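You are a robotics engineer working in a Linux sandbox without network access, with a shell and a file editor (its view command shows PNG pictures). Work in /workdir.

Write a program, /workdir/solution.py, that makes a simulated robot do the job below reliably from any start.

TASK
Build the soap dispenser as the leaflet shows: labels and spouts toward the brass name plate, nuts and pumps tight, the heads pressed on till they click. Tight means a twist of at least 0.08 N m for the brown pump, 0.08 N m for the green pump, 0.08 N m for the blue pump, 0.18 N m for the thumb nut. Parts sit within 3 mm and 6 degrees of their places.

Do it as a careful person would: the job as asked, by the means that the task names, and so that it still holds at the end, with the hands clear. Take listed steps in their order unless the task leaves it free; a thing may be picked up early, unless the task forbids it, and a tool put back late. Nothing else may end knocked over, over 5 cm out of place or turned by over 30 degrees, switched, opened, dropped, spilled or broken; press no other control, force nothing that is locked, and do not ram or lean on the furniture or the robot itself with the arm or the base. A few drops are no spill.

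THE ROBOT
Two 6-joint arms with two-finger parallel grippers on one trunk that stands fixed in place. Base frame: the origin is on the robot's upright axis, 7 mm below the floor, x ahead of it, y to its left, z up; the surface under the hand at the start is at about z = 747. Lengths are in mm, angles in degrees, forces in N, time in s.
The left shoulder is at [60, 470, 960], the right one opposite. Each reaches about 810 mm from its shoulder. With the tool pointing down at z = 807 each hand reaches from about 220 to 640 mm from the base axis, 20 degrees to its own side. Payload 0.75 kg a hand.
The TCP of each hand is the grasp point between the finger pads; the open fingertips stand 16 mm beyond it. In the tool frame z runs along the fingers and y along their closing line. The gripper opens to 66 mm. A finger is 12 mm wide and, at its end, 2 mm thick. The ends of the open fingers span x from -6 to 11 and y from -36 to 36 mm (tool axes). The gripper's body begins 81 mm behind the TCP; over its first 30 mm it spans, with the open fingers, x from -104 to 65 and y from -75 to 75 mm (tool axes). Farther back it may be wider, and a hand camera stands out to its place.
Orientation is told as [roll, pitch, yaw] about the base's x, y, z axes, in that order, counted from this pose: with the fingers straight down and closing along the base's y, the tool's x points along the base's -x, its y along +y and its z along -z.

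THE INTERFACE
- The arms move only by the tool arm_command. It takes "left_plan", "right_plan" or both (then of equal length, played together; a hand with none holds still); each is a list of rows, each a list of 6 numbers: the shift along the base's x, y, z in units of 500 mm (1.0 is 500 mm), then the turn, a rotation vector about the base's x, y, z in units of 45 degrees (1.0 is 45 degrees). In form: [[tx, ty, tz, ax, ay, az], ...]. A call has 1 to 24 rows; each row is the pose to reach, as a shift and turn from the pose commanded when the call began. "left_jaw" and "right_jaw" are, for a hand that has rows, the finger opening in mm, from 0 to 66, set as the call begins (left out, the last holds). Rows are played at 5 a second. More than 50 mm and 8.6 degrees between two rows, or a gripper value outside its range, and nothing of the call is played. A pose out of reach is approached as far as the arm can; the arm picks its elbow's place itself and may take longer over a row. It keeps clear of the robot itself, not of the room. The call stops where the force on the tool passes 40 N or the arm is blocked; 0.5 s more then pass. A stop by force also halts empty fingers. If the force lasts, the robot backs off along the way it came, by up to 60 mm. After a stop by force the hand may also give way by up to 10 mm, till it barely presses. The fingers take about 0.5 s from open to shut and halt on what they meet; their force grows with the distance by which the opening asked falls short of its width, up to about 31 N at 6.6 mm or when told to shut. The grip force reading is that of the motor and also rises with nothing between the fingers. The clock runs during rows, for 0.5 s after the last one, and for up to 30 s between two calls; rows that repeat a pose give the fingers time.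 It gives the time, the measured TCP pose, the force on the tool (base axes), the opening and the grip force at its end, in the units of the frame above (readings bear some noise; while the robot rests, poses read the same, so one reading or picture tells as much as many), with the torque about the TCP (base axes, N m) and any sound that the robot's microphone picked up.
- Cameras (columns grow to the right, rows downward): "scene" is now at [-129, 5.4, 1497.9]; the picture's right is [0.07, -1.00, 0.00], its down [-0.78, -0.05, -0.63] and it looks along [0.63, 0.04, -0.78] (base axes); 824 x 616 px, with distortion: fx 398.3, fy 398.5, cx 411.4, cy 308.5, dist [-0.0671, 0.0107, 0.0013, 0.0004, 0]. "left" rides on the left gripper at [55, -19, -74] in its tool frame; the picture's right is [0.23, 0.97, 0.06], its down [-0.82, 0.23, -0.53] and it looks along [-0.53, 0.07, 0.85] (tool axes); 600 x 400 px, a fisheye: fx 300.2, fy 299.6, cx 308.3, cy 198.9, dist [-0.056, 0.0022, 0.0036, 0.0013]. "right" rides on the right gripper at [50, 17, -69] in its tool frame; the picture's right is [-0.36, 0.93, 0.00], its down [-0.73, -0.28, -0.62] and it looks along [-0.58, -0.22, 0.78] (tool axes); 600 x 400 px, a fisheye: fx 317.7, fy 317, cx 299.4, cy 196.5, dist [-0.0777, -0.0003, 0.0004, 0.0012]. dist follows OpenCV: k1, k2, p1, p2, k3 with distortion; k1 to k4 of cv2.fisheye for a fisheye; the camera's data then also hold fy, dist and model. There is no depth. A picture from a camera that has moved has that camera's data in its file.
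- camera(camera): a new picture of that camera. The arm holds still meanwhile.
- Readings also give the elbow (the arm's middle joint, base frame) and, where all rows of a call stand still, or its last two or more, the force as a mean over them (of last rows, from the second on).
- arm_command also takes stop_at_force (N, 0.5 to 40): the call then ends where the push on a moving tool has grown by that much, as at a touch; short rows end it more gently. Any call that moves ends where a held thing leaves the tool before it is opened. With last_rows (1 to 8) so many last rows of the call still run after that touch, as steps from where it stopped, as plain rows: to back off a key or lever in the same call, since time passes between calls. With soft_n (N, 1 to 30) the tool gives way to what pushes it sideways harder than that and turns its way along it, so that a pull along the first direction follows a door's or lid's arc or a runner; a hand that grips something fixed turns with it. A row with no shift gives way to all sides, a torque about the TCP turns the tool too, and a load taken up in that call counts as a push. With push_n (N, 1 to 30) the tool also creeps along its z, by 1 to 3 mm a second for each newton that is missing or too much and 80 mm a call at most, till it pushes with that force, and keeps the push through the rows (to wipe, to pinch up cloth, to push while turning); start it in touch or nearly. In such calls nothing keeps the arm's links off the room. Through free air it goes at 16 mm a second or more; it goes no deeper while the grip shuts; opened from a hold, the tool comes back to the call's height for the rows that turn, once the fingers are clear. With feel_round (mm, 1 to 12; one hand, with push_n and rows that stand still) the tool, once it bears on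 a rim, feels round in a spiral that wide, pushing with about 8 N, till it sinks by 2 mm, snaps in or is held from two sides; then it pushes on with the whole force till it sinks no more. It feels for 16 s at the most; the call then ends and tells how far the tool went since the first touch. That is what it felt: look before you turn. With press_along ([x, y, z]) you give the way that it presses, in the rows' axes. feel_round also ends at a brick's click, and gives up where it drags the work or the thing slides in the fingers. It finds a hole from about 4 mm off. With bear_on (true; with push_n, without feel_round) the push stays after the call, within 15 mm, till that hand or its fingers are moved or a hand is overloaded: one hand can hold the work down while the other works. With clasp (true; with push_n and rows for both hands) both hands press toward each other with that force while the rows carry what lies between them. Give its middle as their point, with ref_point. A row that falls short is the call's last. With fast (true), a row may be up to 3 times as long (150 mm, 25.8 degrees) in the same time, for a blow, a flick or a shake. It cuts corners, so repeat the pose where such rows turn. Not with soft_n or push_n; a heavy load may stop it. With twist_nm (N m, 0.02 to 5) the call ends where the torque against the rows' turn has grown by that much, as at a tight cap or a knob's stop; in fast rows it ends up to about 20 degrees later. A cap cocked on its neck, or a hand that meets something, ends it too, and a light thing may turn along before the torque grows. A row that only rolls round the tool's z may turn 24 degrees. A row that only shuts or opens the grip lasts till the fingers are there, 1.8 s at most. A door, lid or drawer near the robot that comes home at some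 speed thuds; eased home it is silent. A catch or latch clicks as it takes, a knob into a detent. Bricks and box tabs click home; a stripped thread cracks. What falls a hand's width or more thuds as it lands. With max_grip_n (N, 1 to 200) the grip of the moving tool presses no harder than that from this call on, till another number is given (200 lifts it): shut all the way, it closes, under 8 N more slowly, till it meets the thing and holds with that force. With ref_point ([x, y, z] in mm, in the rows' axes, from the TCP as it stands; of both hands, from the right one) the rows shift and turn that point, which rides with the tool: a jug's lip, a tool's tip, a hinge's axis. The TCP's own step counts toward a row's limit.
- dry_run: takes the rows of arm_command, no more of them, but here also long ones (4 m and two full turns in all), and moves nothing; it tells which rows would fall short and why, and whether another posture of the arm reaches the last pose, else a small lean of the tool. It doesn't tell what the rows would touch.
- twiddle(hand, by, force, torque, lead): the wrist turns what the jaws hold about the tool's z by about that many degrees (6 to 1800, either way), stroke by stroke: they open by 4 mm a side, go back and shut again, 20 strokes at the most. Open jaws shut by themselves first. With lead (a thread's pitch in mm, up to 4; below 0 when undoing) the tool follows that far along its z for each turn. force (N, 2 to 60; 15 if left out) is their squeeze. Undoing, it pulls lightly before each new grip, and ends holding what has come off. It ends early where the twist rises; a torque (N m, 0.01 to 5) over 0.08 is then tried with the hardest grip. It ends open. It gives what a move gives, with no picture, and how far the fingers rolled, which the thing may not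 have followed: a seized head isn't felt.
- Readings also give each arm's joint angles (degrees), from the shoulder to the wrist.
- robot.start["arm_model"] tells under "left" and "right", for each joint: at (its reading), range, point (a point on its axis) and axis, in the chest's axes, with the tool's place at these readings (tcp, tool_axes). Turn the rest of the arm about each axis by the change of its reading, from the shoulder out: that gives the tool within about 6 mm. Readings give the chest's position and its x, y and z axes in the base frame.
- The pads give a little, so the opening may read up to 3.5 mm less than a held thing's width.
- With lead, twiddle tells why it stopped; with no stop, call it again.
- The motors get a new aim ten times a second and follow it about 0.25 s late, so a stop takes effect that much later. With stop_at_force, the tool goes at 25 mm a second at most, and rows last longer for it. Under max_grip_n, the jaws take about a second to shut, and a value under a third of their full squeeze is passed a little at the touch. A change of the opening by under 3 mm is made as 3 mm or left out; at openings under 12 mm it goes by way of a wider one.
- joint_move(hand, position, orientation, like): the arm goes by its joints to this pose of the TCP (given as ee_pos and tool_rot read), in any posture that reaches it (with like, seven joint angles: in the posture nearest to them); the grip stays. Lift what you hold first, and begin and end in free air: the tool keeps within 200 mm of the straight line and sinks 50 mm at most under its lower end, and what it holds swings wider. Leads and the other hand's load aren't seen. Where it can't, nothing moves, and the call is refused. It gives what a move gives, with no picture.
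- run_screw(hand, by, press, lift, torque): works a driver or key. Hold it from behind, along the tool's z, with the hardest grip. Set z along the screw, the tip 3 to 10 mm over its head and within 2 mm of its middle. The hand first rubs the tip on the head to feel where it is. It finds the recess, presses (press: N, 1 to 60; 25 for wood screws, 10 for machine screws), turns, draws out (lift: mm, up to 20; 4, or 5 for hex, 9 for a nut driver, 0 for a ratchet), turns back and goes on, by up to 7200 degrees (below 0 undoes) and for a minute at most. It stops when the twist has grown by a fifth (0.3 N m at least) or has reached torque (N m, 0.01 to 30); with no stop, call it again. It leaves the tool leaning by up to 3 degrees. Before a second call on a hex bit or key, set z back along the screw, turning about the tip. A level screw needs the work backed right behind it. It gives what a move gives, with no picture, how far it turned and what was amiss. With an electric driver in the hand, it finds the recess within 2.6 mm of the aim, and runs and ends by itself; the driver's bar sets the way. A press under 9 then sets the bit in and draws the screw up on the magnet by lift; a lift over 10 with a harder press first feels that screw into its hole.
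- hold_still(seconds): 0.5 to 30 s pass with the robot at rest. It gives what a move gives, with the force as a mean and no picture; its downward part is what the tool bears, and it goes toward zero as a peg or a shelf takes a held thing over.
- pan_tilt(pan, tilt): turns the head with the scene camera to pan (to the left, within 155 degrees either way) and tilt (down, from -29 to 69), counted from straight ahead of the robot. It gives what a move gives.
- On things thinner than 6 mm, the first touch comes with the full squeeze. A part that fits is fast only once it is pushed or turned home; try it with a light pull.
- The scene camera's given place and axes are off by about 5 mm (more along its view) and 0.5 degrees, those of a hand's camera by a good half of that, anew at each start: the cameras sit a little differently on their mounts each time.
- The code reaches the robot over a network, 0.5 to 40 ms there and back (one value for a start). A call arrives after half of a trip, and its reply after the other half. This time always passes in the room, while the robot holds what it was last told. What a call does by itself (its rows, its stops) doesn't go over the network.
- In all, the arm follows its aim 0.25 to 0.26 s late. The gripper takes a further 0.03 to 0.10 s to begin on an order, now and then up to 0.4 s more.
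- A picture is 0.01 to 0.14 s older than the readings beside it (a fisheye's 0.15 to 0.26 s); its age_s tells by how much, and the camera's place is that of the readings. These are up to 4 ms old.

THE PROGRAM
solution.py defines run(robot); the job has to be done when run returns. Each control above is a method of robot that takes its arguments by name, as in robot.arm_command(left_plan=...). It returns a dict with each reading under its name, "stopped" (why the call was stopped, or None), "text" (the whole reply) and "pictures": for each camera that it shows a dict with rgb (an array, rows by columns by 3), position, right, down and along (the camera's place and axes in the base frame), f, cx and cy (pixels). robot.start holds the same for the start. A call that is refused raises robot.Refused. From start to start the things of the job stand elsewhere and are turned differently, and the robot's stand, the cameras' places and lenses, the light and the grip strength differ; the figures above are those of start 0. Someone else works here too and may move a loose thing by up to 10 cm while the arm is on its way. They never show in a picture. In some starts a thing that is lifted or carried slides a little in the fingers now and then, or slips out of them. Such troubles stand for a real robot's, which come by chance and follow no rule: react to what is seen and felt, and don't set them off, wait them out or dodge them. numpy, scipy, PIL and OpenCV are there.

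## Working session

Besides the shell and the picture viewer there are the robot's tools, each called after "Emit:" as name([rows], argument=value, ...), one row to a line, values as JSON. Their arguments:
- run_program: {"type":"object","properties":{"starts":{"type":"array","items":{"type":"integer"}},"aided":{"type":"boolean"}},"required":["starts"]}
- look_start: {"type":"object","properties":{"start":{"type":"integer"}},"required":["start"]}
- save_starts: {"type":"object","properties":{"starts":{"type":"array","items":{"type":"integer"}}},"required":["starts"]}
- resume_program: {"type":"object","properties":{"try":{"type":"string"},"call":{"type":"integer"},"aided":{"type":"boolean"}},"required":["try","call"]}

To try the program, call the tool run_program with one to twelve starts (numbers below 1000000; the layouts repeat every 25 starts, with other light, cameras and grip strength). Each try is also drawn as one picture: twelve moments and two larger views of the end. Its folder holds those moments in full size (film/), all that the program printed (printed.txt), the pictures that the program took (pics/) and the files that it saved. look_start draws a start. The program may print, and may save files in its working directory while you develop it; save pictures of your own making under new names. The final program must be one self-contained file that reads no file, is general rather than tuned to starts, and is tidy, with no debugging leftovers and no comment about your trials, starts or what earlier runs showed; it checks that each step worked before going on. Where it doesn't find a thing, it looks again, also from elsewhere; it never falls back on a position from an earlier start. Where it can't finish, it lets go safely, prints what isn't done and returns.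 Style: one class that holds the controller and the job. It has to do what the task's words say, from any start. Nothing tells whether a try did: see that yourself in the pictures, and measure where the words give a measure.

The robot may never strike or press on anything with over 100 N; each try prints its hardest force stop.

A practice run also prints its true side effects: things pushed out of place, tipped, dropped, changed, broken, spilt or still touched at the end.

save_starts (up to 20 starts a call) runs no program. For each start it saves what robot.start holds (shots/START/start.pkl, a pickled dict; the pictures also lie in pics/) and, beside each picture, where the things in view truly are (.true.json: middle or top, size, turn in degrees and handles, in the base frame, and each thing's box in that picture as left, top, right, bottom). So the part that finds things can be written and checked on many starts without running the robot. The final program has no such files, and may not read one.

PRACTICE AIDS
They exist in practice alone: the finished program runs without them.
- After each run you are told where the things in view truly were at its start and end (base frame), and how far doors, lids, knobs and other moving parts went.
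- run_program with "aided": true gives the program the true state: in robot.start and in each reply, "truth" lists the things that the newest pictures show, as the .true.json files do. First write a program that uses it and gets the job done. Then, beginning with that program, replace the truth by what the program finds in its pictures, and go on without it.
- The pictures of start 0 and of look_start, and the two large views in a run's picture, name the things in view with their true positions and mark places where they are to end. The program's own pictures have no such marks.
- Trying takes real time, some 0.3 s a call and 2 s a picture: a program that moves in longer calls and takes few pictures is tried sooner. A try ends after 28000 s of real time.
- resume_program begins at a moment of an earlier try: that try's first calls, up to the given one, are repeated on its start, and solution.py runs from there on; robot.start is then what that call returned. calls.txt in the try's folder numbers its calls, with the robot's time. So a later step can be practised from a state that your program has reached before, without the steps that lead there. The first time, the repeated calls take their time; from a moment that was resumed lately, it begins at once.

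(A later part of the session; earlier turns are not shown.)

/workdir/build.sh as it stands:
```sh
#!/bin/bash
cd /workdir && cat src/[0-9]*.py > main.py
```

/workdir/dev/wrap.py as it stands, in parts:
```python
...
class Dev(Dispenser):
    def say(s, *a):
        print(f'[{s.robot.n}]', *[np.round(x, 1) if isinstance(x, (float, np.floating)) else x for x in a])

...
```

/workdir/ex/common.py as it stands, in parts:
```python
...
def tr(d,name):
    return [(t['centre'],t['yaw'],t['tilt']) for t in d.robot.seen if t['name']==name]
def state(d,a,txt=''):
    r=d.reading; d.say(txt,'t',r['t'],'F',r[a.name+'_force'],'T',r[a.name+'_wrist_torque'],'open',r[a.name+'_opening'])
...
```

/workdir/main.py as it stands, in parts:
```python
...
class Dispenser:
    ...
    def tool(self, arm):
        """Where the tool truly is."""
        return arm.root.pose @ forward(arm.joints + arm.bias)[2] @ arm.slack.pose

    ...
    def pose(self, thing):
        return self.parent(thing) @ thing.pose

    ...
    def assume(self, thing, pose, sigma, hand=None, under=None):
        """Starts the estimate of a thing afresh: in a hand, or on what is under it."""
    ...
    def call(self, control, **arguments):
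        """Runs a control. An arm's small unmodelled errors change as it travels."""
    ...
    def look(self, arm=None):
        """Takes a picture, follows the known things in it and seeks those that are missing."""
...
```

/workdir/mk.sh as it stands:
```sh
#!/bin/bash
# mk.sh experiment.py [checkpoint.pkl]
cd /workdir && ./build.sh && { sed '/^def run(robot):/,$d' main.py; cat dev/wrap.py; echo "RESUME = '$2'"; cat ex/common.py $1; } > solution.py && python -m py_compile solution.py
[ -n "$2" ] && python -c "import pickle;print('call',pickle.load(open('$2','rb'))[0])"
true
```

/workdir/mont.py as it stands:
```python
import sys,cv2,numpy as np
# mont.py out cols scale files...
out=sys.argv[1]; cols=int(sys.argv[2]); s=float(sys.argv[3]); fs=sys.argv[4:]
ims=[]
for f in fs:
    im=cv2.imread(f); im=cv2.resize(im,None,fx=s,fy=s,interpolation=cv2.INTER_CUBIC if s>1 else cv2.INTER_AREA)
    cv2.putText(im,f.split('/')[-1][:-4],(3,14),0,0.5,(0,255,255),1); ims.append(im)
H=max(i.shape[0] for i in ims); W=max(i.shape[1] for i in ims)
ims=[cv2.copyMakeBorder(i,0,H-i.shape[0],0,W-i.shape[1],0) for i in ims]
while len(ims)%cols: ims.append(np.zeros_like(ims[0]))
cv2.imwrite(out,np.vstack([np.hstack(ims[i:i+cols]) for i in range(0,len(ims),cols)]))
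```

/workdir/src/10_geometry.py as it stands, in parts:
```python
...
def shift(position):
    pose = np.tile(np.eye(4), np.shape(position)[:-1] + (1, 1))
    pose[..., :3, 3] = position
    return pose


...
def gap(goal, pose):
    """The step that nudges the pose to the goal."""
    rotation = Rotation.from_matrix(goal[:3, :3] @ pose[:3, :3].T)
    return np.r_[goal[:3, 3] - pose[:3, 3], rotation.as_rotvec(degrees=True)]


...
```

```bash
cd /workdir && cat src/55_seeing.py src/60_moving.py
```

```text
    # Seeing

    def snap(self, arm):
        """A new picture from an arm's camera, or from the scene camera if there is no arm."""
        name = arm.name if arm else "scene"
        view = make_view(self.robot.camera(camera=name)["pictures"][name])
        view.arm, view.given = arm, view.pose
        self.aim(view)
        self.screen(view)
        camera = arm.camera if arm else self.scene
        spots = grid(range(230, 720, 14), range(-520, 520, 14), [self.table.pose[2, 3]])
        spots = spots[inside(view, project(view, spots))]
        spots = spots[~hidden(self.screens(view), view.pose[:3, 3], spots)]
        if len(spots) > 40 or camera.tint is None:
            tint = tints(sample(view.image, project(view, spots)))
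            camera.tint = np.median(tint[tint[:, 2] >= np.percentile(tint[:, 2], 40)], 0)
        appraise(view, camera.tint)
        return view

    def aim(self, view):
        arm = view.arm
        view.pose = self.tool(arm) @ arm.camera.pose if arm else view.given @ self.scene.pose

    def screen(self, view):
        for arm in self.arms:
            arm.fingers.shape = join(*[moved(body, shift(Y * side * self.opening(arm) / 2))
                                       for side, body in FINGERS.items()])
        view.solids = {thing.name: placed(thing.shape.solids, self.pose(thing), 0.7)
                       for thing in self.known() + [arm.fingers for arm in self.arms]}
        view.solids["deck"] = self.deck

    def screens(self, view, thing=None):
        return np.concatenate([solids for name, solids in view.solids.items()
                               if not thing or name != thing.name])

    def sensitivity(self, view, thing):
        """The step of a thing against the camera, for each error in the estimate."""
        matrix, arm, pivot = np.zeros((6, len(self.covariance))), view.arm, self.pose(thing)[:3, 3]
        matrix[:, thing.slot] = leverage(self.parent(thing), thing.pose, pivot)
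        if not arm:
            matrix[:, self.scene.slot] = -leverage(view.given, self.scene.pose, pivot)
            return matrix
        tool = self.tool(arm)
        matrix[:, arm.camera.slot] = -leverage(tool, arm.camera.pose, pivot)
        if not thing.hand:
            joints = arm.joints + arm.bias
            lever = leverage(arm.root.pose, forward(joints)[2], pivot)
            matrix[:, arm.slot] = -lever @ jacobian(joints)
            matrix[:, arm.root.slot] = -leverage(ROOM, arm.root.pose, pivot)
            matrix[:, arm.slack.slot] = -leverage(tool, arm.slack.pose, pivot)
        return matrix

    def look(self, arm=None):
        """Takes a picture, follows the known things in it and seeks those that are missing."""
        view = self.snap(arm)
        if arm and not arm.load and self.opening(arm) > 15:
            self.follow(view, arm.fingers)
        sizes = {}
        for thing in self.known():
            thing.fit = 0
            if thing.hand in (None, arm):
                part = visible(view, thing.shape, self.pose(thing), self.screens(view, thing))
                sizes[thing.name] = trace(view, part.edges, self.pose(thing))[3].sum()
        for thing in sorted(self.known(), key=lambda thing: -sizes.get(thing.name, 0)):
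            if sizes.get(thing.name, 0) > 8:
                self.judge(view, thing, self.follow(view, thing))
        for thing in self.things:
            if not thing.hand and thing.seat is None and (thing.doubted or not thing.found):
                self.seek(view, thing)
        cells = carry(self.table.pose, self.cells)
        quality = sight(view, self.screens(view), cells, Z)
        self.unseen *= 1 - 0.9 * quality
        self.bare += quality * sample(view.paints[TABLE], project(view, cells))
        self.note("look", view)
        return view

    def follow(self, view, thing):
        """Fits a thing near where it is expected. A good fit goes into the estimate."""
        pose, screens = self.pose(thing), self.screens(view, thing)
        matrix = self.sensitivity(view, thing)
        doubt = matrix @ self.covariance @ matrix.T + 0.4 ** 2 * np.eye(6)
        sighting = fit_edges(view, thing.shape, pose, pose, doubt, screens)
        spread = np.sqrt(np.trace(doubt[:3, :3])) / length(pose[:3, 3] - view.pose[:3, 3])
        if len(sighting.part.edges) and (sighting.fit < 0.65 or spread * view.focal[0] > 6):
            doubt += np.diag([2.5, 2.5, 1, 1, 1, 3]) ** 2
            jitter, part = np.linalg.cholesky(doubt).T, thinned(sighting.part, 120)
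            seeds = nudge(pose, self.random.normal(0, 1.2, (400, 6)) @ jitter)
            best = climb(lambda poses: likeness(view, part, thing.paint, poses), seeds,
                         jitter / 2, self.random)
            other = fit_edges(view, thing.shape, best, pose, doubt, screens)
            if other.fit > sighting.fit + 0.05:
                sighting = other
        sighting.fit *= sighting.share > 0.2 or length(gap(sighting.pose, pose)) < 4
        if sighting.fit > GOOD_FIT:
            self.absorb(view, thing, sighting)
        elif np.trace(doubt[:3, :3]) > 12 ** 2 or colouring(view, sighting.part, pose, BLACK) > -0.5:
            sighting.share = 0
        return sighting

    def absorb(self, view, thing, sighting):
        """The filter's update. A thing that is far from where it should be has been moved."""
        weights, force = edge_pull(view, sighting.part.edges, sighting.pose, 1)
        relative, offset = invert(view.pose) @ sighting.pose, np.zeros(len(self.covariance))
        for _ in range(4):
            matrix = self.sensitivity(view, thing)
            miss = gap(view.pose @ relative, self.pose(thing)) + matrix @ offset
            doubt = matrix @ self.covariance @ matrix.T
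            damping = np.linalg.inv(np.eye(6) + weights @ doubt)
            pull = damping @ (force + weights @ miss)
            if not offset.any() and pull @ doubt @ pull > 20 and thing.paint != BLACK:
                self.note("jump", thing, sighting.pose, pull @ doubt @ pull, *miss)
                self.loosen(thing, np.kron(np.eye(2), abs(self.parent(thing)[:3, :3].T))
                            @ abs(miss) * 2)
                continue
            step = self.covariance @ matrix.T @ pull
            self.correct(step - offset)
            self.aim(view)
            offset = step
        link = matrix @ self.covariance
        self.covariance -= link.T @ (damping @ weights + weights @ damping.T) / 2 @ link
        self.screen(view)

    def judge(self, view, thing, sighting):
        """Notes how well a thing suits the picture, and which way its label or plate faces."""
        thing.fit = sighting.fit
        if thing.fit < POOR_FIT and sighting.share > 0.6:
            thing.doubted = True
        if thing.fit > GOOD_FIT:
            thing.doubted = False
            turns = turn(Z, np.arange(len(thing.votes)) * 360 / len(thing.votes))
            thing.votes += [marking(view, thing.shape, self.pose(thing) @ spin,
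                                    self.screens(view, thing)) for spin in turns]
            best = thing.votes.argmax()
            thing.pose, thing.votes = thing.pose @ turns[best], np.roll(thing.votes, -best)

    def seek(self, view, thing):
        """Searches the table in the picture for a thing."""
        others = [other for other in self.known() if other is not thing and not other.doubted]
        blanked = blank(view, [(other.shape, self.pose(other), other.paint) for other in others
                               if other.paint in (thing.paint, *PAINTS[thing.paint][2])])
        screens = np.concatenate([self.deck] + [view.solids[other.name] for other in others])
        middle = thing.shape.skin[thing.shape.skin[:, 7] == thing.paint, :3].mean(0)
        size = length(thing.shape.skin[:, :3] - middle).mean()
        jitter = np.diag([2 + size / 10, 2 + size / 10, 0, 0, 0, min(500 / size, 30)])
        coarse = moved(thinned(thing.shape, 130), shift(-middle))
        rests = self.table.pose @ (thing.rests if thing.found else thing.rests[[-(thing is self.bar)]])
        yaws = (-120, -60) if thing is self.leaflet else (0, 360)
        seeds = guesses(blanked, thing, rests, yaws, screens, self.random) @ shift(middle)
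        sightings = []
        while len(seeds) > 20 and len(sightings) < 3:
            pose = climb(lambda poses: likeness(blanked, coarse, thing.paint, poses)
                         * in_area(poses[..., :3, 3]), seeds, jitter, self.random)
            seeds = seeds[length(seeds[:, :3, 3] - pose[:3, 3]) > 20 + size]
            pose = pose @ shift(-middle)
            sighting = fit_edges(blanked, thing.shape, pose, pose, np.diag([5, 5, 3, 1, 1, 5]) ** 2,
                                 self.screens(view, thing))
            sighting.start, sighting.fit = pose, sighting.fit * min(0.5 + sighting.share, 1)
            self.note("seek", thing, pose, sighting.fit, sighting.share)
            sightings.append(sighting)
            if sighting.fit > 0.7:
                break
        best = max(sightings, key=lambda sighting: sighting.fit, default=None)
        if best and best.fit > GOOD_FIT and best.share > 0.4:
            self.assume(thing, best.start, (30, 30, 0.3, 0.2, 0.2, 15), under=self.table)
            thing.votes[:] = 0
            self.absorb(view, thing, best)
            self.judge(view, thing, best)

    def note(self, *what):
        pass


    # Moving. Paths are lists of joint angles as the arm reads them.

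    def solve(self, arm, poses):
        return inverse(invert(arm.root.pose) @ poses @ invert(arm.slack.pose)) - arm.bias

    def obstacles(self, *but):
        """The solids of the room and of the things in it. The table's top comes first."""
        return np.concatenate([placed(TABLE_TOP, self.table.pose), self.fixtures]
                              + [placed(thing.shape.solids, thing.pose) for thing in self.known()
                                 if not thing.hand and all(thing is not other for other in but)])

    def room(self, arm, path, balls, solids):
        """The free distance round the forearm and the hand's balls, at each posture."""
        elbow, wrist, tool = forward(path + arm.bias)
        forearm = carry(arm.root.pose, np.linspace(wrist, elbow, 5, axis=-2))
        points = np.concatenate([carry(arm.root.pose @ tool, balls[:, :3]), forearm], -2)
        return np.min(clearance(solids, points) - np.r_[balls[:, 3], [40] * 5], -1)

    def band(self, arm, joints):
        return friction(joints)[0] * arm.stiction

    def play(self, arm, path, jaw=None, force=None, **options):
        """Runs a path and tells whether it was stopped.

        The rows aim past each joint's dead band, and past its give under the force.
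        """
        def command(joints, lag):
            return forward(joints + lag + friction(joints)[1])[2]

        start, lag, plan = command(arm.joints, arm.lag), arm.lag, [np.zeros(6)]
        for before, joints in zip([arm.joints, *path], path):
            band = self.band(arm, joints)
            moves = abs(joints - before) > 0.02
            lag = np.where(moves, np.sign(joints - before) * band, np.clip(lag, -band, band))
            if force is not None:
                lag = GIVE * np.degrees(force @ jacobian(joints)[:3]) / 1000
            step = gap(command(joints, lag), start) / np.repeat([500, 45], 3)
            count = int(max(length((step - plan[-1]).reshape(2, 3)) / (0.095, 0.18))) + 1
            plan += list(np.linspace(plan[-1], step, count + 1)[1:])
        options[f"{arm.name}_plan"] = np.array(plan[1:] + plan[-1:])[:24].tolist()
        if jaw is not None:
            options[f"{arm.name}_jaw"] = float(jaw)
        stopped = self.call("arm_command", **options)["stopped"]
        arm.lag = -friction(arm.joints)[1] if stopped else path[-1] + lag - arm.joints
        return bool(stopped)

    def swing(self, arm, path, jaw=None):
        """Runs a path through free air. What the joints fall short shows their friction."""
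        before = arm.lag / self.band(arm, arm.joints)
        if self.play(arm, path, jaw):
            raise RuntimeError(f"the {arm.name} arm was stopped: {self.reading['stopped']}")
        band, short = self.band(arm, arm.joints), path[-1] - arm.joints
        change = (arm.lag - short) / band - np.clip(before, -1, 1)
        if length(path[-1] - path[0]) < 15 and abs(before[1]) < 1.5:
            learnt = 0.5 * short * change / (change ** 2 + 1) / np.maximum(band, 0.5)
            arm.stiction = np.clip(arm.stiction * np.exp(np.clip(learnt, -0.2, 0.2)), 0.6, 2.2)
        arm.lag = np.clip(arm.lag, -band, band)

    def stay(self, arm, rows=1, **options):
        """Holds the commanded pose, while the fingers or a push do their work."""
        options[f"{arm.name}_plan"] = [[0.0] * 6] * rows
        return self.call("arm_command", **options)

    def jaw(self, arm, opening, **options):
        self.stay(arm, 3, **{f"{arm.name}_jaw": float(opening)}, **options)

    def line(self, arm, goal, pace=20):
        """A straight path to a tool pose, with so many mm to a row."""
        step = gap(goal, self.tool(arm))
        count = int(np.clip(max(length(step[:3]) / pace, length(step[3:]) / 5) + 1, 1, 20))
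        path = self.solve(arm, nudge(self.tool(arm), np.linspace(0 * step, step, count + 1)[1:]))
        if headroom(path).min() < -8:
            raise RuntimeError(f"the {arm.name} hand can't reach its goal")
        return path

    def glide(self, arm, goal, pace=20):
        self.swing(arm, self.line(arm, goal, pace))

    def trim(self, arm, goal, tip=ROOM):
        """Corrects a small sideways miss of a point of the tool without the sticky shoulder."""
        joints, weights = arm.joints + arm.bias, np.array([1, 1, 0.2, 0.7, 0.7, 1.5])
        here = self.tool(arm) @ tip
        rates = leverage(arm.root.pose, forward(joints)[2], here[:3, 3]) @ jacobian(joints)
        rates = rates * weights[:, None] * (1, 0, 1, 1, 1, 1)
        step = np.linalg.solve(rates.T @ rates + 0.3 * np.eye(6),
                               rates.T @ (gap(goal @ tip, here) * weights))
        self.swing(arm, [arm.joints + step * (abs(step) > 0.02)])

    def settle(self, arm, goal, tolerance=1.0, pace=20):
        """Brings the tool to a pose in free air, creeping up on it against the friction."""
        for _ in range(6):
            miss = gap(goal, self.tool(arm))
            if abs(miss[2]) > 1 + tolerance or length(miss) > 5:
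                self.glide(arm, goal, pace)
            elif max(length(miss[:2]), length(miss[3:])) > tolerance:
                self.trim(arm, goal)
            else:
                break

    def route(self, arm, goal, jaw):
        """A path to a posture that keeps the arm and its load clear of everything."""
        balls, solids = hand_balls(max(jaw, self.opening(arm))), self.obstacles()
        if arm.load:
            balls = np.r_[balls, hull(arm.load, arm.load.pose)]
        ends = np.array([arm.joints, goal])
        spare, best, found = self.room(arm, ends, balls, solids), None, 0
        for attempt in range(300):
            raising = self.random.uniform(0, min(4 * attempt, 40), (2, 1))
            vias = ends + raising * (0, -1, 0.3, 0, 0.7, 0)
            vias += self.random.normal(0, min(attempt / 6, 15), (2, 6)) * (0.5, 0, 1, 0.5, 0.7, 1)
            path = through(np.r_[ends[:1], np.clip(vias, LOWEST, HIGHEST), ends[1:]])
            places = forward(path)[2][:, :3, 3]
            needed = np.min(spare[:, None] - 2 + length(places - places[[0, -1], None]) / 5, 0)
            lack = np.max(np.minimum(needed, 35) - self.room(arm, path, balls, solids))
            cost = len(path) + 10 * max(lack, 0)
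            if not best or cost < best.cost:
                best = Record(path=path[1:], cost=cost, lack=lack)
            found += lack <= 0
            if found > 3 or (found and not attempt):
                break
        if best.lack > 8:
            raise RuntimeError(f"no free way for the {arm.name} hand")
        return best.path

    def travel(self, arm, goal, jaw=None):
        """Takes an arm to a posture, after parking the other one."""
        for other in self.arms:
            if other is not arm and not other.parked:
                self.park(other)
        arm.parked = False
        self.follow_route(arm, goal, jaw)

    def follow_route(self, arm, goal, jaw):
        path = self.route(arm, goal, jaw or 0)
        for piece in np.array_split(path, len(path) // 17 + 1):
            self.swing(arm, piece, jaw)

    def park(self, arm):
        side = np.sign(arm.shoulder[1, 3])
        self.follow_route(arm, inverse(shift((200, 50 * side, 100)) @ DOWN), None)
        arm.parked = True
```

```bash
cd /workdir && cat src/65_finding.py src/70_handling.py; ls ex dev
```

```text
    # Finding things

    def inspect(self, points, normals, weights, arm=None, distance=(200, 340), choices=40):
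        """Looks from where a hand's camera best sees these points of a surface."""
        count, solids, options = 600, self.obstacles(), []
        for arm in [arm] if arm else self.arms:
            targets = self.random.choice(points, count, p=weights / weights.sum())
            lean, tilt, spin = self.random.uniform((-35, -15, -150), (35, 70, 150), (count, 3)).T
            poses = (turn(Z, heading(targets - arm.shoulder[:3, 3])) @ turn(X, lean)
                     @ turn(Y, -tilt) @ DOWN @ turn(Z, spin))
            eyes = poses @ arm.camera.pose @ shift(Z * self.random.uniform(*distance, (count, 1)))
            poses = shift(targets - eyes[:, :3, 3]) @ poses
            path, balls = self.solve(arm, poses), hand_balls(self.opening(arm))
            fine = (headroom(path) > 3) & (poses[:, 2, 3] > self.table.pose[2, 3] + self.ceiling)
            path, poses = path[fine][:choices], poses[fine][:choices]
            if not len(path):
                continue
            for joints, pose, room in zip(path, poses, self.room(arm, path, balls, solids)):
                arm.view.pose = pose @ arm.camera.pose
                screens = np.r_[solids, placed(arm.fingers.shape.solids, pose)]
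                gain = weights @ sight(arm.view, screens, points, normals) * (room > 30)
                effort = 1 + length(joints - arm.joints) / 600 + 0.3 * arm.parked
                options.append(Record(arm=arm, joints=joints, worth=gain / effort))
        best = max(options, key=lambda option: option.worth, default=None)
        if best and best.worth > 0:
            self.travel(best.arm, best.joints)
            self.look(best.arm)

    def overview(self):
        for arm in self.arms:
            if not arm.parked:
                self.park(arm)
        self.look()

    def scan(self, weights, arm=None, choices=40):
        """Looks at the table where it hasn't been seen well."""
        weights = weights * (self.unseen + 1e-3) * (self.bare > -0.3) + 1e-9
        chosen = self.random.choice(len(weights), 500, p=weights / weights.sum())
        points = carry(self.table.pose, self.cells[chosen] + 10 * Z)
        self.inspect(points, Z, np.ones(len(points)), arm, choices=choices)

    def survey(self):
        """Finds everything, and teaches the filter each arm's errors from a few postures."""
        self.call("pan_tilt", pan=0, tilt=52)
        self.overview()
        for arm in self.arms:
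            for _ in range(6):
                points = np.array([thing.pose[:3, 3] + 40 * Z for thing in self.known()
                                   if not thing.doubted] + [(400, 0, 800)])
                self.inspect(points, Z, np.exp(-length(points - arm.shoulder[:3, 3]) / 300), arm,
                             (240, 380), choices=4)
                self.ceiling -= 8
        self.ceiling = 70

    def find(self, thing):
        """Looks for a thing until it is seen: first where it was, then farther and farther off."""
        if thing.found and thing.doubted:
            self.unseen[:] = 1
        for attempt in range(16):
            if thing.found and not thing.doubted:
                return
            if attempt % 5 == thing.found:
                self.overview()
            else:
                centre = thing.pose[:2, 3] if thing.found else (420, 0)
                radius = 100 + 40 * attempt if thing.found else 600
                self.scan(np.exp(-(length(self.cells[:, :2] - centre) / radius) ** 2))
        raise LookupError(f"the {thing.name} is nowhere to be seen")

    def read_mark(self, thing):
        """Looks at the side where the label or plate should be, till that is beyond doubt."""
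        for _ in range(4):
            if thing.votes[0] - thing.votes[1:].max() > 100:
                return True
            mark = moved(shape(skin=[thing.shape.skin[np.isin(thing.shape.skin[:, 7], MARKS)]]),
                         thing.pose).skin
            self.inspect(mark[:, :3] + 2 * mark[:, 3:6], mark[:, 3:6], mark[:, 6])
        return False

    # Picking up and putting down

    def footing(self, points):
        """The evidence that there is bare table under these points."""
        corner, size = self.cells[0, :2], self.cells[-1, :2] - self.cells[0, :2]
        row, column = np.moveaxis(np.clip(points[..., :2] - corner, 0, size) / CELL + 0.5, -1, 0)
        return self.bare.reshape(-1, int(size[1] / CELL) + 1)[row.astype(int), column.astype(int)]

    def effort(self, arm, tools):
        tilt = slant(-tools[..., :3, 2])
        return strain(self.solve(arm, tools)) + np.where(tilt > 76, np.inf, (tilt / 50) ** 2)

    def way(self, arm, thing, pose, grip, rise=0):
        """The shifts that lead out from a grip on a thing at this pose, and their risk.

        With a rise, the thing is in the dispenser and the way leads that far straight up.
        """
        tool, balls, others = pose @ grip.pose, hand_balls(grip.jaw), self.obstacles(thing)
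        solids = np.r_[others[1:], placed(thing.shape.solids, pose)]
        start = self.solve(arm, tool[None])
        if min(self.room(arm, start, balls, part)[0] for part in (others[:1], solids)) < 0:
            return None
        flat = [unit(axis * (1, 1, 0)) for axis in (-tool[:3, 2], pose[:3, 2], -pose[:3, 2])]
        steps, ways = np.array([0, 0.12, 0.3, 0.5, 0.75, 1]), []
        for rank, out in enumerate([rise * Z] if rise else [70 * Z, -80 * tool[:3, 2]]
                                   + [size * axis for size in (70, 150) for axis in flat]):
            shifts = np.outer(steps, out) + np.outer(steps > 0, 12 * Z) * (rank > 1)
            path = self.solve(arm, shift(shifts) @ tool)
            if headroom(path).min() < 0:
                continue
            room = self.room(arm, path, balls, solids)
            if not rise:
                load = self.room(arm, path, hull(thing, invert(grip.pose)), others[1:])
                room = np.minimum(room, load + 6 * (steps < 0.2))
            if room.min() > 0 and room[-1] > 4:
                ways.append(Record(shifts=shifts, risk=rank / 5 + 3 * np.exp(-room / 3).max()))
                if room.min() > 4:
                    break
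        return min(ways, key=lambda way: way.risk, default=None)

    def plan(self, thing, goals, grips, costs=0, rise=0):
        """The easiest move of a thing to one of the goals: an arm, a grip and both ways."""
        poses = np.array([grip.pose for grip in grips])
        moves, ways_in = [], {}
        for arm in self.arms:
            taking = (self.effort(arm, self.pose(thing) @ poses) + [grip.cost for grip in grips]
                      + self.random.uniform(0, 0.2, len(grips)) + 0.2 * arm.parked)
            if thing.hand:
                taking = np.full(len(grips), 0 if thing.hand is arm else np.inf)
            usable = np.flatnonzero(np.isfinite(taking))
            totals = (taking[usable] + self.effort(arm, goals[:, None] @ poses[usable])
                      + np.reshape(costs, (-1, 1)))
            trials = 0
            for goal, column in zip(*np.unravel_index(np.argsort(totals, None), totals.shape)):
                total, grip, key = totals[goal, column], grips[usable[column]], (arm.name, column)
                if trials > 60 or total + 0.3 >= min([move.cost for move in moves] + [np.inf]):
                    break
                if key not in ways_in:
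                    ways_in[key] = (Record(risk=0) if thing.hand
                                    else self.way(arm, thing, thing.pose, grip))
                if ways_in[key]:
                    trials += 1
                    way_out = self.way(arm, thing, goals[goal], grip, rise)
                    if way_out:
                        trials += 5
                        moves.append(Record(
                            arm=arm, grip=grip, goal=goals[goal], way_in=ways_in[key],
                            way_out=way_out, cost=total + ways_in[key].risk + way_out.risk))
        return min(moves, key=lambda move: move.cost, default=None)

    def free_spots(self, thing, keep_off=()):
        """Resting poses on bare table, and how crowded each one is."""
        cells = self.cells[(self.bare > 0.3) & (self.cells[:, 0] < 600)
                           & (abs(self.cells[:, 1]) < 560)]
        spots = (self.table.pose @ shift(self.random.choice(cells, 1500))
                 @ turn(Z, self.random.uniform(0, 360, 1500)) @ thing.rests[0])
        points = carry(spots, hull(thing, ROOM)[::2, :3])
        room = clearance(np.concatenate([self.obstacles(thing)[1:], *keep_off]), points).min(-1)
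        fine = (room > 22) & (self.footing(points).min(-1) > 0) & (points[..., 0].min(-1) > 225)
        return spots[fine], 3 * np.exp(-room[fine] / 30)

    def plan_relay(self, thing, goals):
        """A move to a spot on the table from which the thing is easier to mount."""
        spots, costs = self.free_spots(thing)
        poses = np.array([grip.pose for grip in thing.grips if grip.final])
        onward = np.min([self.effort(arm, spots[:, None] @ poses)
                         + self.effort(arm, goals[:, None] @ poses).min(0)
                         for arm in self.arms], (0, 2))
        costs += np.minimum(onward, 15 + length(spots[:, :2, 3] - (280, 0)) / 20)
        costs += length(spots[:, :3, 3] - self.pose(thing)[:3, 3]) / 500
        costs += self.random.uniform(0, 0.5, len(costs))
        return self.plan(thing, spots, thing.grips, costs)

    def confirm(self, arm, thing, planned):
        """Looks whether a thing still is where a move was planned for."""
        self.look(arm)
        change = gap(thing.pose, planned)
        if thing.doubted or length(change[:3]) > 15 or length(change[3:]) > 15:
            raise RuntimeError(f"the {thing.name} isn't where it was")

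    def pick(self, thing, move):
        arm, grip, shifts, planned = move.arm, move.grip, move.way_in.shifts, thing.pose
        self.travel(arm, self.solve(arm, shift(shifts[-1]) @ planned @ grip.pose), grip.jaw)
        self.confirm(arm, thing, planned)
        self.settle(arm, shift(shifts[2]) @ thing.pose @ grip.pose, 2)
        self.confirm(arm, thing, planned)
        self.settle(arm, thing.pose @ grip.pose, 1.2, 8)
        held = invert(self.tool(arm)) @ thing.pose
        self.jaw(arm, 0)
        self.note("gripped", thing, self.opening(arm), gap(held, invert(grip.pose)))
        if abs(self.opening(arm) + 1 - grip.width) > 5:
            self.jaw(arm, grip.jaw)
            self.glide(arm, shift(shifts[-1]) @ self.tool(arm))
            thing.doubted = True
            raise RuntimeError(f"the grip missed the {thing.name}")
        held[1, 3] = invert(grip.pose)[1, 3]
        self.assume(thing, held, (1.5, 1.5, 1.5, 3, 4, 3), hand=arm)
        arm.load, arm.grip, start = thing, grip, self.tool(arm)
        for offset in shifts[[1, -1]]:
            self.glide(arm, shift(offset) @ start, 12)

    def holding(self, arm, pose):
        """The tool pose that brings the arm's load to this pose."""
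        return pose @ invert(arm.load.pose)

    def release(self, arm, pose, sigma, under):
        thing, arm.load = arm.load, None
        self.jaw(arm, arm.grip.jaw)
        self.assume(thing, pose, sigma, under=under)

    def put_down(self, thing, move):
        arm, shifts = move.arm, move.way_out.shifts
        self.travel(arm, self.solve(arm, self.holding(arm, shift(shifts[-1]) @ move.goal)))
        self.look(arm)
        self.settle(arm, self.holding(arm, shift(shifts[1]) @ move.goal), 2)
        self.play(arm, self.line(arm, self.holding(arm, shift(-Z) @ move.goal), 3))
        start = self.tool(arm)
        self.release(arm, move.goal, (3, 3, 0.3, 0.2, 0.2, 5), self.table)
        self.glide(arm, shift(shifts[-1]) @ start)
        self.look(arm)
dev:
__pycache__
ba.py
ba_g.py
cams.pkl
col.pkl
col.py
col2.py
ff.py
fin.json
fin_out.json
fit.py
fr.py
geo.py
kin.py
kin2.py
models.py
par.json
plot.py
rob.py
shotcams.pkl
t1.py
t10.py
t11.py
t12.py
t13.py
t14.py
t2.py
t3.py
t4.py
t5.py
t6.py
t7.py
t8.py
t9.py
util.py
wrap.py

ex:
common.py
e1.py
e2.py
e3.py
e4.py
e5.py
survey.py
```

```bash
cd /workdir && cat ex/e5.py; cat ex/survey.py; ls runs runs/018_start0; tail -5 runs/018_start0/calls.txt; cat dev/util.py | head -80
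```

```text
def experiment(d):
    t=d.bar
    a,seat=hover(d,t,d.base.pose@shift(Z*107.5)@turn(Z,np.array([0,180.])),50); target=lambda:d.base.pose@seat
    d.save('bar_hover')
    for k in range(4):
        feed(d,a,t,target,26.5)
        z=lower(d,a,t,target,18); d.look(a)
        d.say('then',gap(d.pose(t),target()))
        if z<23:
            z=lower(d,a,t,target,8); d.look(a); d.say('then',gap(d.pose(t),target()),tr(d,'lock bar'))
            if z<12: break
        d.glide(a,shift(Z*25)@d.tool(a),4)
    lower(d,a,t,target,0)
    leave(d,a,t,seat,'lock bar'); d.save('bar')
    t=d.nuts[0]
    a,seat=hover(d,t,d.base.pose@shift((-116,0,113.5))@turn(Z,np.arange(0,360,30.)),50); target=lambda:d.base.pose@seat
    d.save('nut_hover')
    feed(d,a,t,target,8.5)
    lower(d,a,t,target,4); d.look(a); d.say('then',gap(d.pose(t),target()),tr(d,'thumb nut'))
    d.save('nut_on')
def experiment(d):
    d.survey(); d.report()
    for t in d.things:
        try: d.find(t)
        except LookupError as e: print(e)
    for t in [d.base]+d.bottles: d.say(t.name,d.read_mark(t),t.votes)
    d.report(); d.say([a.bias for a in d.arms]); d.save('survey')
runs:
002_start1
004_start1
005_start17
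005_start4
006_start10
007_start10
007_start36
008_start10
009_start4
010_start4
011_start4
012_start0
013_start0
014_start0
015_start0
016_start0
017_start0
018_start0

runs/018_start0:
bar.pkl
bar_hover.pkl
calls.txt
film
film.png
log.pkl
nut_hover.pkl
nut_on.pkl
o
pics
printed.txt
solution.py
390 497.8 s camera
391 499.4 s arm_command
392 499.4 s camera
393 501.6 s arm_command
394 501.6 s camera
import sys; sys.path.insert(0,'/workdir')
from main import *
import pickle,json,os,glob,time
np.set_printoptions(precision=2,suppress=True,linewidth=200)
def rtool(o,h):
    T=shift(o[h+'_ee_pos']); T[:3,:3]=Rotation.from_euler('xyz',o[h+'_tool_rot'],degrees=True).as_matrix(); return T@DOWN
def kind_of(n):
    for k,v in [('base','base'),('bottle','bottle'),('lock','bar'),('nut','nut'),('head','head'),('stand','stand'),('pump','pump'),('rest','rest'),('leaflet','leaflet')]:
        if k in n: return v
def colour_of(n): return {'brown':BROWN,'green':GREEN,'blue':BLUE}.get(n.split()[0])
def true_pose(t,yaw=None):
    k=kind_of(t['name']); c=np.array(t['centre']); z=c[2]-t['size'][2]/2; yaw=t['yaw'] if yaw is None else yaw
    if k=='pump' and t['tilt']>45: return shift(c)@turn(Z,yaw)@turn(Y,90)@shift(Z*31)
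    if k=='pump': return shift(c+Z*31)
    return shift([c[0],c[1],z])@turn(Z,yaw)@shift(Y*11.5*(k=='head'))
def shot_truth(i):
    out={}
    for c in ['scene','left','right']:
        for t in json.load(open(f'/workdir/shots/{i}/pics/000_{c}.true.json'))['things']:
            if kind_of(t['name']): out[(t['name'],tuple(t['centre']))]=t
    return list(out.values())
def shape_of(t):
    k=kind_of(t['name']); c=colour_of(t['name'])
    return dict(base=make_base,bar=make_bar,stand=make_stand,nut=make_nut,bottle=lambda:make_bottle(c),pump=lambda:make_pump(c),head=lambda:make_head(c),leaflet=make_leaflet)[k]()
PAL=np.array([(150,190,210),(255,255,255),(255,0,255),(110,80,80),(0,0,0),(0,255,255),(0,140,255),(0,0,180),(0,180,0),(255,60,0)],np.uint8)
def paintmap(v):
    im=PAL[np.where(v.paints[TABLE]>0,0,v.paints.argmax(0))]; im[(v.paints[BROWN]>0)&(v.paints[WOOD]>0)]=(80,80,255); im[v.paints.max(0)<=0]=(128,128,128); return im
def overlay(d,v,S=1.5,gamma=.75):
    im=cv2.resize((255*(v.image[...,::-1]/255)**gamma).astype(np.uint8),None,fx=S,fy=S,interpolation=cv2.INTER_CUBIC)
    for t in d.known():
        P=d.pose(t); b=visible(v,t.shape,P,d.screens(v,t))
        if not len(b.edges): continue
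        uv=trace(v,b.edges,P)[1]
        for p in uv: cv2.circle(im,tuple(((p+.5)*S*16-8).astype(int)),12,(0,0,255) if t.doubted else (0,255,255),-1,cv2.LINE_AA,4)
        cv2.putText(im,f'{t.fit:.2f}',tuple((uv.min(0)*S).astype(int)),0,.4,(255,0,255))
    return im
def compare(d,truth,shiftz=True):
    out=[]; E=[]
    for t in d.things:
        c=[u for u in truth if kind_of(u['name'])==t.kind and (t.kind=='nut' or colour_of(u['name']) in(None,t.paint))]
        if not c: continue
        if not t.found: out.append(f'{t.name}:MISSING'); continue
        P=d.pose(t); c.sort(key=lambda u:length(np.array(u['centre'])-P[:3,3])); u=c[0]
        if t.kind=='pump': e=np.r_[carry(P,-31*Z)-u['centre'],0]
        elif t.kind=='leaflet': e=np.r_[carry(P,[0,96.5,132.5])-u['centre'],(heading(P[:3,0])-u['yaw']+180)%360-180]
        else:
            g=gap(P,true_pose(u)); m={'nut':1e-9,'bar':180,'stand':180}.get(t.kind,360); e=np.r_[g[:3],(g[5]+m/2)%m-m/2]
        E.append((t,e))
    med=np.median([e[:3] for t,e in E],0) if E else 0
    return out,med,[(t,e-np.r_[med,0]) for t,e in E]
def short(t):
    w=t.name.split(); return {'brown':'r','green':'g','blue':'b','first':'1','second':'2'}.get(w[0],'')+{'bottle':'B','pump':'P','head':'H','nut':'N','leaflet':'lf','base':'base','stand':'st','bar':'bar'}[w[-1]]+':'
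```

View /workdir/start0/pics/000_scene.png

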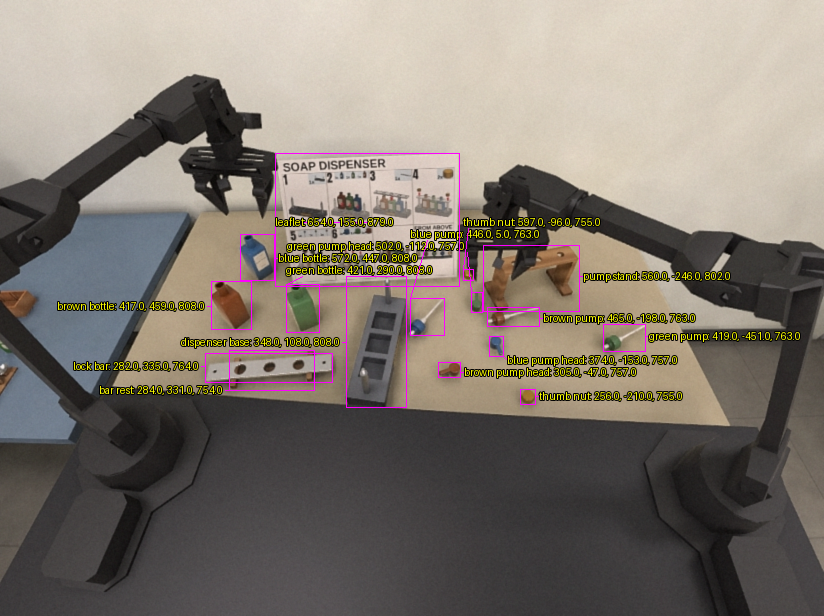

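```bash
cd /workdir && cat > ex/e6.py <<'EOF'
def experiment(d):
    a=d.arms[0]; t=a.load; seat=shift((-116,0,113.5)); target=lambda:d.base.pose@seat
    d.say(a.joints,gap(d.pose(t),target()),d.tool(a)[:3,2]); state(d,a)
    z0=d.tool(a)[2,3]
    for k in range(3):
        d.call('twiddle',hand='left',by=720,force=15,torque=0.25,lead=1.5)
        print(d.reading['text']); print({k:v for k,v in d.reading.items() if k not in('text','pictures','truth') and not k.startswith(('right','chest'))})
        d.say(a.joints,d.tool(a)[:3,3],d.tool(a)[2,3]-z0)
        if k==0:
            a.load=None; d.assume(t,target()@shift(Z*4),(1,1,4,1,1,1),under=d.base); t.seat=seat
        d.look(a); d.say(gap(d.pose(t),target()),tr(d,'thumb nut'),tr(d,'dispenser base'))
        if 'twist' in d.reading['text']: pass
EOF
./mk.sh ex/e6.py /workdir/runs/018_start0/nut_on.pkl
```

```text
call 394
```

Emit:
resume_program(try="018_start0", call=394, aided=true)

```text
start 0: the program ran to its end; ended at 672 s after 6 calls; force stops 0; side effects: ds plate is still touched; picture: runs/019_start0/film.png
truly, at the start (base frame, mm): dispenser base middle [348.0, 108.0, 808.0], turned -5.0 degrees; brown bottle middle [417.0, 459.0, 808.0], turned 147.0 degrees; green bottle middle [421.0, 290.0, 808.0], turned -147.0 degrees; blue bottle middle [572.0, 447.0, 808.0], turned -36.0 degrees; lock bar middle [282.0, 335.0, 764.0], turned 100.0 degrees; brown pump middle [465.0, -198.0, 763.0], turned -68.0 degrees; brown pump head middle [305.0, -47.0, 757.0], turned -154.0 degrees; green pump middle [419.0, -451.0, 763.0], turned -59.0 degrees; green pump head middle [502.0, -112.0, 757.0], turned 89.0 degrees; blue pump middle [446.0, 5.0, 763.0], turned -32.0 degrees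; blue pump head middle [374.0, -153.0, 757.0], turned -75.0 degrees; thumb nut middle [256.0, -210.0, 755.0], turned -4.0 degrees; thumb nut middle [597.0, -96.0, 755.0], turned -38.0 degrees; pump stand middle [560.0, -246.0, 802.0], turned -70.0 degrees; bar rest middle [284.0, 331.0, 754.0], turned -79.0 degrees; leaflet middle [654.0, 155.0, 879.0], turned -82.0 degrees
truly, at the end (base frame, mm): dispenser base middle [349.0, 109.0, 808.0], turned -5.0 degrees; brown bottle middle [288.0, 114.0, 820.0], turned -5.0 degrees; green bottle middle [349.0, 109.0, 820.0], turned -4.0 degrees; blue bottle middle [410.0, 103.0, 820.0], turned -5.0 degrees; lock bar middle [350.0, 110.0, 858.0], turned 175.0 degrees; brown pump middle [465.0, -198.0, 763.0], turned -68.0 degrees; brown pump head middle [305.0, -47.0, 757.0], turned -154.0 degrees; green pump middle [419.0, -451.0, 763.0], turned -59.0 degrees; green pump head middle [502.0, -112.0, 757.0], turned 89.0 degrees; blue pump middle [446.0, 5.0, 763.0], turned -32.0 degrees; blue pump head middle [374.0, -153.0, 757.0], turned -75.0 degrees; thumb nut middle [233.0, 119.0, 872.0], turned -111.0 degrees; thumb nut middle [597.0, -96.0, 755.0], turned -38.0 degrees; bar rest middle [284.0, 331.0, 754.0], turned -79.0 degrees; leaflet middle [654.0, 155.0, 879.0], turned -82.0 degrees
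, 1.3, 93.1, -16.1]
right_elbow: [-28.0, -445.1, 1252.0]
chest position: [-0.2, 0.1, 960.1]
chest axes: [[1.0, 0.0, 0.0], [0.0, 1.0, 0.0], [0.0, 0.0, 1.0]]
head pan, tilt: [0.1, 51.9]
fingers rolled: 117.0
strokes: 4
stopped: the arm has no room for the strokes
{'stopped': 'the arm has no room for the strokes', 't': 612.1, 'left_ee_pos': [233.3, 122.5, 879.3], 'left_tool_rot': [4.5, -3.3, 147.6], 'left_force': [2.2, -3.2, 0.8], 'left_wrist_torque': [0.12, -0.08, 0.06], 'left_opening': 25.3, 'left_grasp_force': 13.9, 'left_joint angles': [60.7, 14.8, 0.0, 106.6, 6.4, 59.4, -155.0], 'left_elbow': [125.9, 353.0, 1235.0], 'head pan, tilt': [0.1, 51.9], 'fingers rolled': 117.0, 'strokes': 4}
[397] [-60.64  26.15  95.32  -6.42  59.46 154.94] [234.91 119.37 876.23] -7.3
[398] left base:25 bar:2 rB:40 1N:74
[398] [-0.26  0.7   4.99  1.97 -0.75  2.86] [([233.0, 119.0, 872.0], -42.0, 0), ([597.0, -96.0, 755.0], -38.0, 0)] [([349.0, 109.0, 808.0], -5.0, 0)]
t: 671.6
left_ee_pos: [230.4, 120.8, 879.4]
left_tool_rot: [4.4, -2.7, 125.7]
left_force: [0.8, -1.5, 0.9]
left_mean force: [0.19, -0.78, 1.1]
left_wrist_torque: [0.06, 0.03, 0.04]
left_opening: 65.3
left_grasp_force: 0.0
left_joint angles: [61.6, 15.7, 0.0, 105.3, 5.4, 61.2, -175.3]
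left_elbow: [126.0, 348.0, 1233.1]
right_ee_pos: [261.3, -521.3, 1068.2]
right_tool_rot: [1.3, -0.4, 0.6]
right_force: [0.0, -0.5, -0.6]
right_mean force: [-0.79, -0.29, -0.71]
right_wrist_torque: [0.05, -0.14, 0.02]
right_opening: 42.0
right_grasp_force: 0.1
right_joint angles: [-15.6, -28.7, 0.0, 115.6, 1.3, 93.1, -16.1]
right_elbow: [-28.0, -445.1, 1252.0]
chest position: [-0.2, 0.1, 960.1]
chest axes: [[1.0, 0.0, 0.0], [0.0, 1.0, 0.0], [0.0, 0.0, 1.0]]
head pan, tilt: [0.1, 51.9]
fingers rolled: 70.0
strokes: 3
{'stopped': None, 't': 671.6, 'left_ee_pos': [230.4, 120.8, 879.4], 'left_tool_rot': [4.4, -2.7, 125.7], 'left_force': [0.8, -1.5, 0.9], 'left_mean force': [0.19, -0.78, 1.1], 'left_wrist_torque': [0.06, 0.03, 0.04], 'left_opening': 65.3, 'left_grasp_force': 0.0, 'left_joint angles': [61.6, 15.7, 0.0, 105.3, 5.4, 61.2, -175.3], 'left_elbow': [126.0, 348.0, 1233.1], 'head pan, tilt': [0.1, 51.9], 'fingers rolled': 70.0, 'strokes': 3}
[399] [-61.55  26.94  94.06  -5.37  61.23 175.32] [232.2  117.5  876.52] -7.0
[400] left base:65 bar:43 rB:40 1N:71
[400] [-0.07  0.5   4.57  2.05 -1.55  3.74] [([233.0, 119.0, 872.0], -111.0, 0), ([597.0, -96.0, 755.0], -38.0, 0)] [([349.0, 109.0, 808.0], -5.0, 0)]
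calls 400 real 137 sim 671.6
```

```bash
cd /workdir && grep -vE "^(right|chest|head)" runs/019_start0/printed.txt | cut -c1-420 | head -60; python mont.py v/a.png 3 0.6 runs/019_start0/o/*.jpg
```

```text
[394] [-59.9  25.5  94.9  -8.2  59.9  17.1] [  0.5  -1.1   6.8  -0.2   0.2 149.4] [-0.1 -0.1 -1. ]
[394]  t 501.6 F [-0.7, 1.3, 12.5] T [0.24, -0.07, -0.04] open 25.7
t: 574.0
left_ee_pos: [231.1, 122.0, 880.1]
left_tool_rot: [4.6, -4.7, 157.5]
left_force: [2.9, -5.0, -2.4]
left_mean force: [3.41, -5.81, -1.71]
left_wrist_torque: [0.04, -0.08, -0.01]
left_opening: 66.0
left_grasp_force: 0.1
left_joint angles: [60.5, 14.8, 0.0, 106.7, 7.5, 59.7, -145.8]
left_elbow: [125.9, 353.0, 1235.0]
fingers rolled: 590.0
strokes: 5
{'stopped': None, 't': 574.0, 'left_ee_pos': [231.1, 122.0, 880.1], 'left_tool_rot': [4.6, -4.7, 157.5], 'left_force': [2.9, -5.0, -2.4], 'left_mean force': [3.41, -5.81, -1.71], 'left_wrist_torque': [0.04, -0.08, -0.01], 'left_opening': 66.0, 'left_grasp_force': 0.1, 'left_joint angles': [60.5, 14.8, 0.0, 106.7, 7.5, 59.7, -145.8], 'left_elbow': [125.9, 353.0, 1235.0], 'head pan, tilt': [0.1, 51.9], 'fingers rolled'
[395] [-60.4  26.   95.4  -7.6  59.7 145.7] [233.1 118.8 877.2] -6.3
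[396] left base:56 bar:28 rB:35 1N:74
[396] [-0.21  0.55  5.24  1.38 -0.33  1.91] [([233.0, 119.0, 873.0], 81.0, 0), ([597.0, -96.0, 755.0], -38.0, 0)] [([349.0, 109.0, 808.0], -5.0, 0)]
[397] twiddle stopped: the arm has no room for the strokes
t: 612.1
left_ee_pos: [233.3, 122.5, 879.3]
left_tool_rot: [4.5, -3.3, 147.6]
left_force: [2.2, -3.2, 0.8]
left_wrist_torque: [0.12, -0.08, 0.06]
left_opening: 25.3
left_grasp_force: 13.9
left_joint angles: [60.7, 14.8, 0.0, 106.6, 6.4, 59.4, -155.0]
left_elbow: [125.9, 353.0, 1235.0]
fingers rolled: 117.0
strokes: 4
stopped: the arm has no room for the strokes
{'stopped': 'the arm has no room for the strokes', 't': 612.1, 'left_ee_pos': [233.3, 122.5, 879.3], 'left_tool_rot': [4.5, -3.3, 147.6], 'left_force': [2.2, -3.2, 0.8], 'left_wrist_torque': [0.12, -0.08, 0.06], 'left_opening': 25.3, 'left_grasp_force': 13.9, 'left_joint angles': [60.7, 14.8, 0.0, 106.6, 6.4, 59.4, -155.0], 'left_elbow': [125.9, 353.0, 1235.0], 'head pan, tilt': [0.1, 51.9], 'fingers rolled': 117.0, 
[397] [-60.64  26.15  95.32  -6.42  59.46 154.94] [234.91 119.37 876.23] -7.3
[398] left base:25 bar:2 rB:40 1N:74
[398] [-0.26  0.7   4.99  1.97 -0.75  2.86] [([233.0, 119.0, 872.0], -42.0, 0), ([597.0, -96.0, 755.0], -38.0, 0)] [([349.0, 109.0, 808.0], -5.0, 0)]
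t: 671.6
left_ee_pos: [230.4, 120.8, 879.4]
left_tool_rot: [4.4, -2.7, 125.7]
left_force: [0.8, -1.5, 0.9]
left_mean force: [0.19, -0.78, 1.1]
left_wrist_torque: [0.06, 0.03, 0.04]
left_opening: 65.3
left_grasp_force: 0.0
left_joint angles: [61.6, 15.7, 0.0, 105.3, 5.4, 61.2, -175.3]
left_elbow: [126.0, 348.0, 1233.1]
fingers rolled: 70.0
strokes: 3
{'stopped': None, 't': 671.6, 'left_ee_pos': [230.4, 120.8, 879.4], 'left_tool_rot': [4.4, -2.7, 125.7], 'left_force': [0.8, -1.5, 0.9], 'left_mean force': [0.19, -0.78, 1.1], 'left_wrist_torque': [0.06, 0.03, 0.04], 'left_opening': 65.3, 'left_grasp_force': 0.0, 'left_joint angles': [61.6, 15.7, 0.0, 105.3, 5.4, 61.2, -175.3], 'left_elbow': [126.0, 348.0, 1233.1], 'head pan, tilt': [0.1, 51.9], 'fingers rolled': 70.
[399] [-61.55  26.94  94.06  -5.37  61.23 175.32] [232.2  117.5  876.52] -7.0
[400] left base:65 bar:43 rB:40 1N:71
[400] [-0.07  0.5   4.57  2.05 -1.55  3.74] [([233.0, 119.0, 872.0], -111.0, 0), ([597.0, -96.0, 755.0], -38.0, 0)] [([349.0, 109.0, 808.0], -5.0, 0)]
calls 400 real 137 sim 671.6
```

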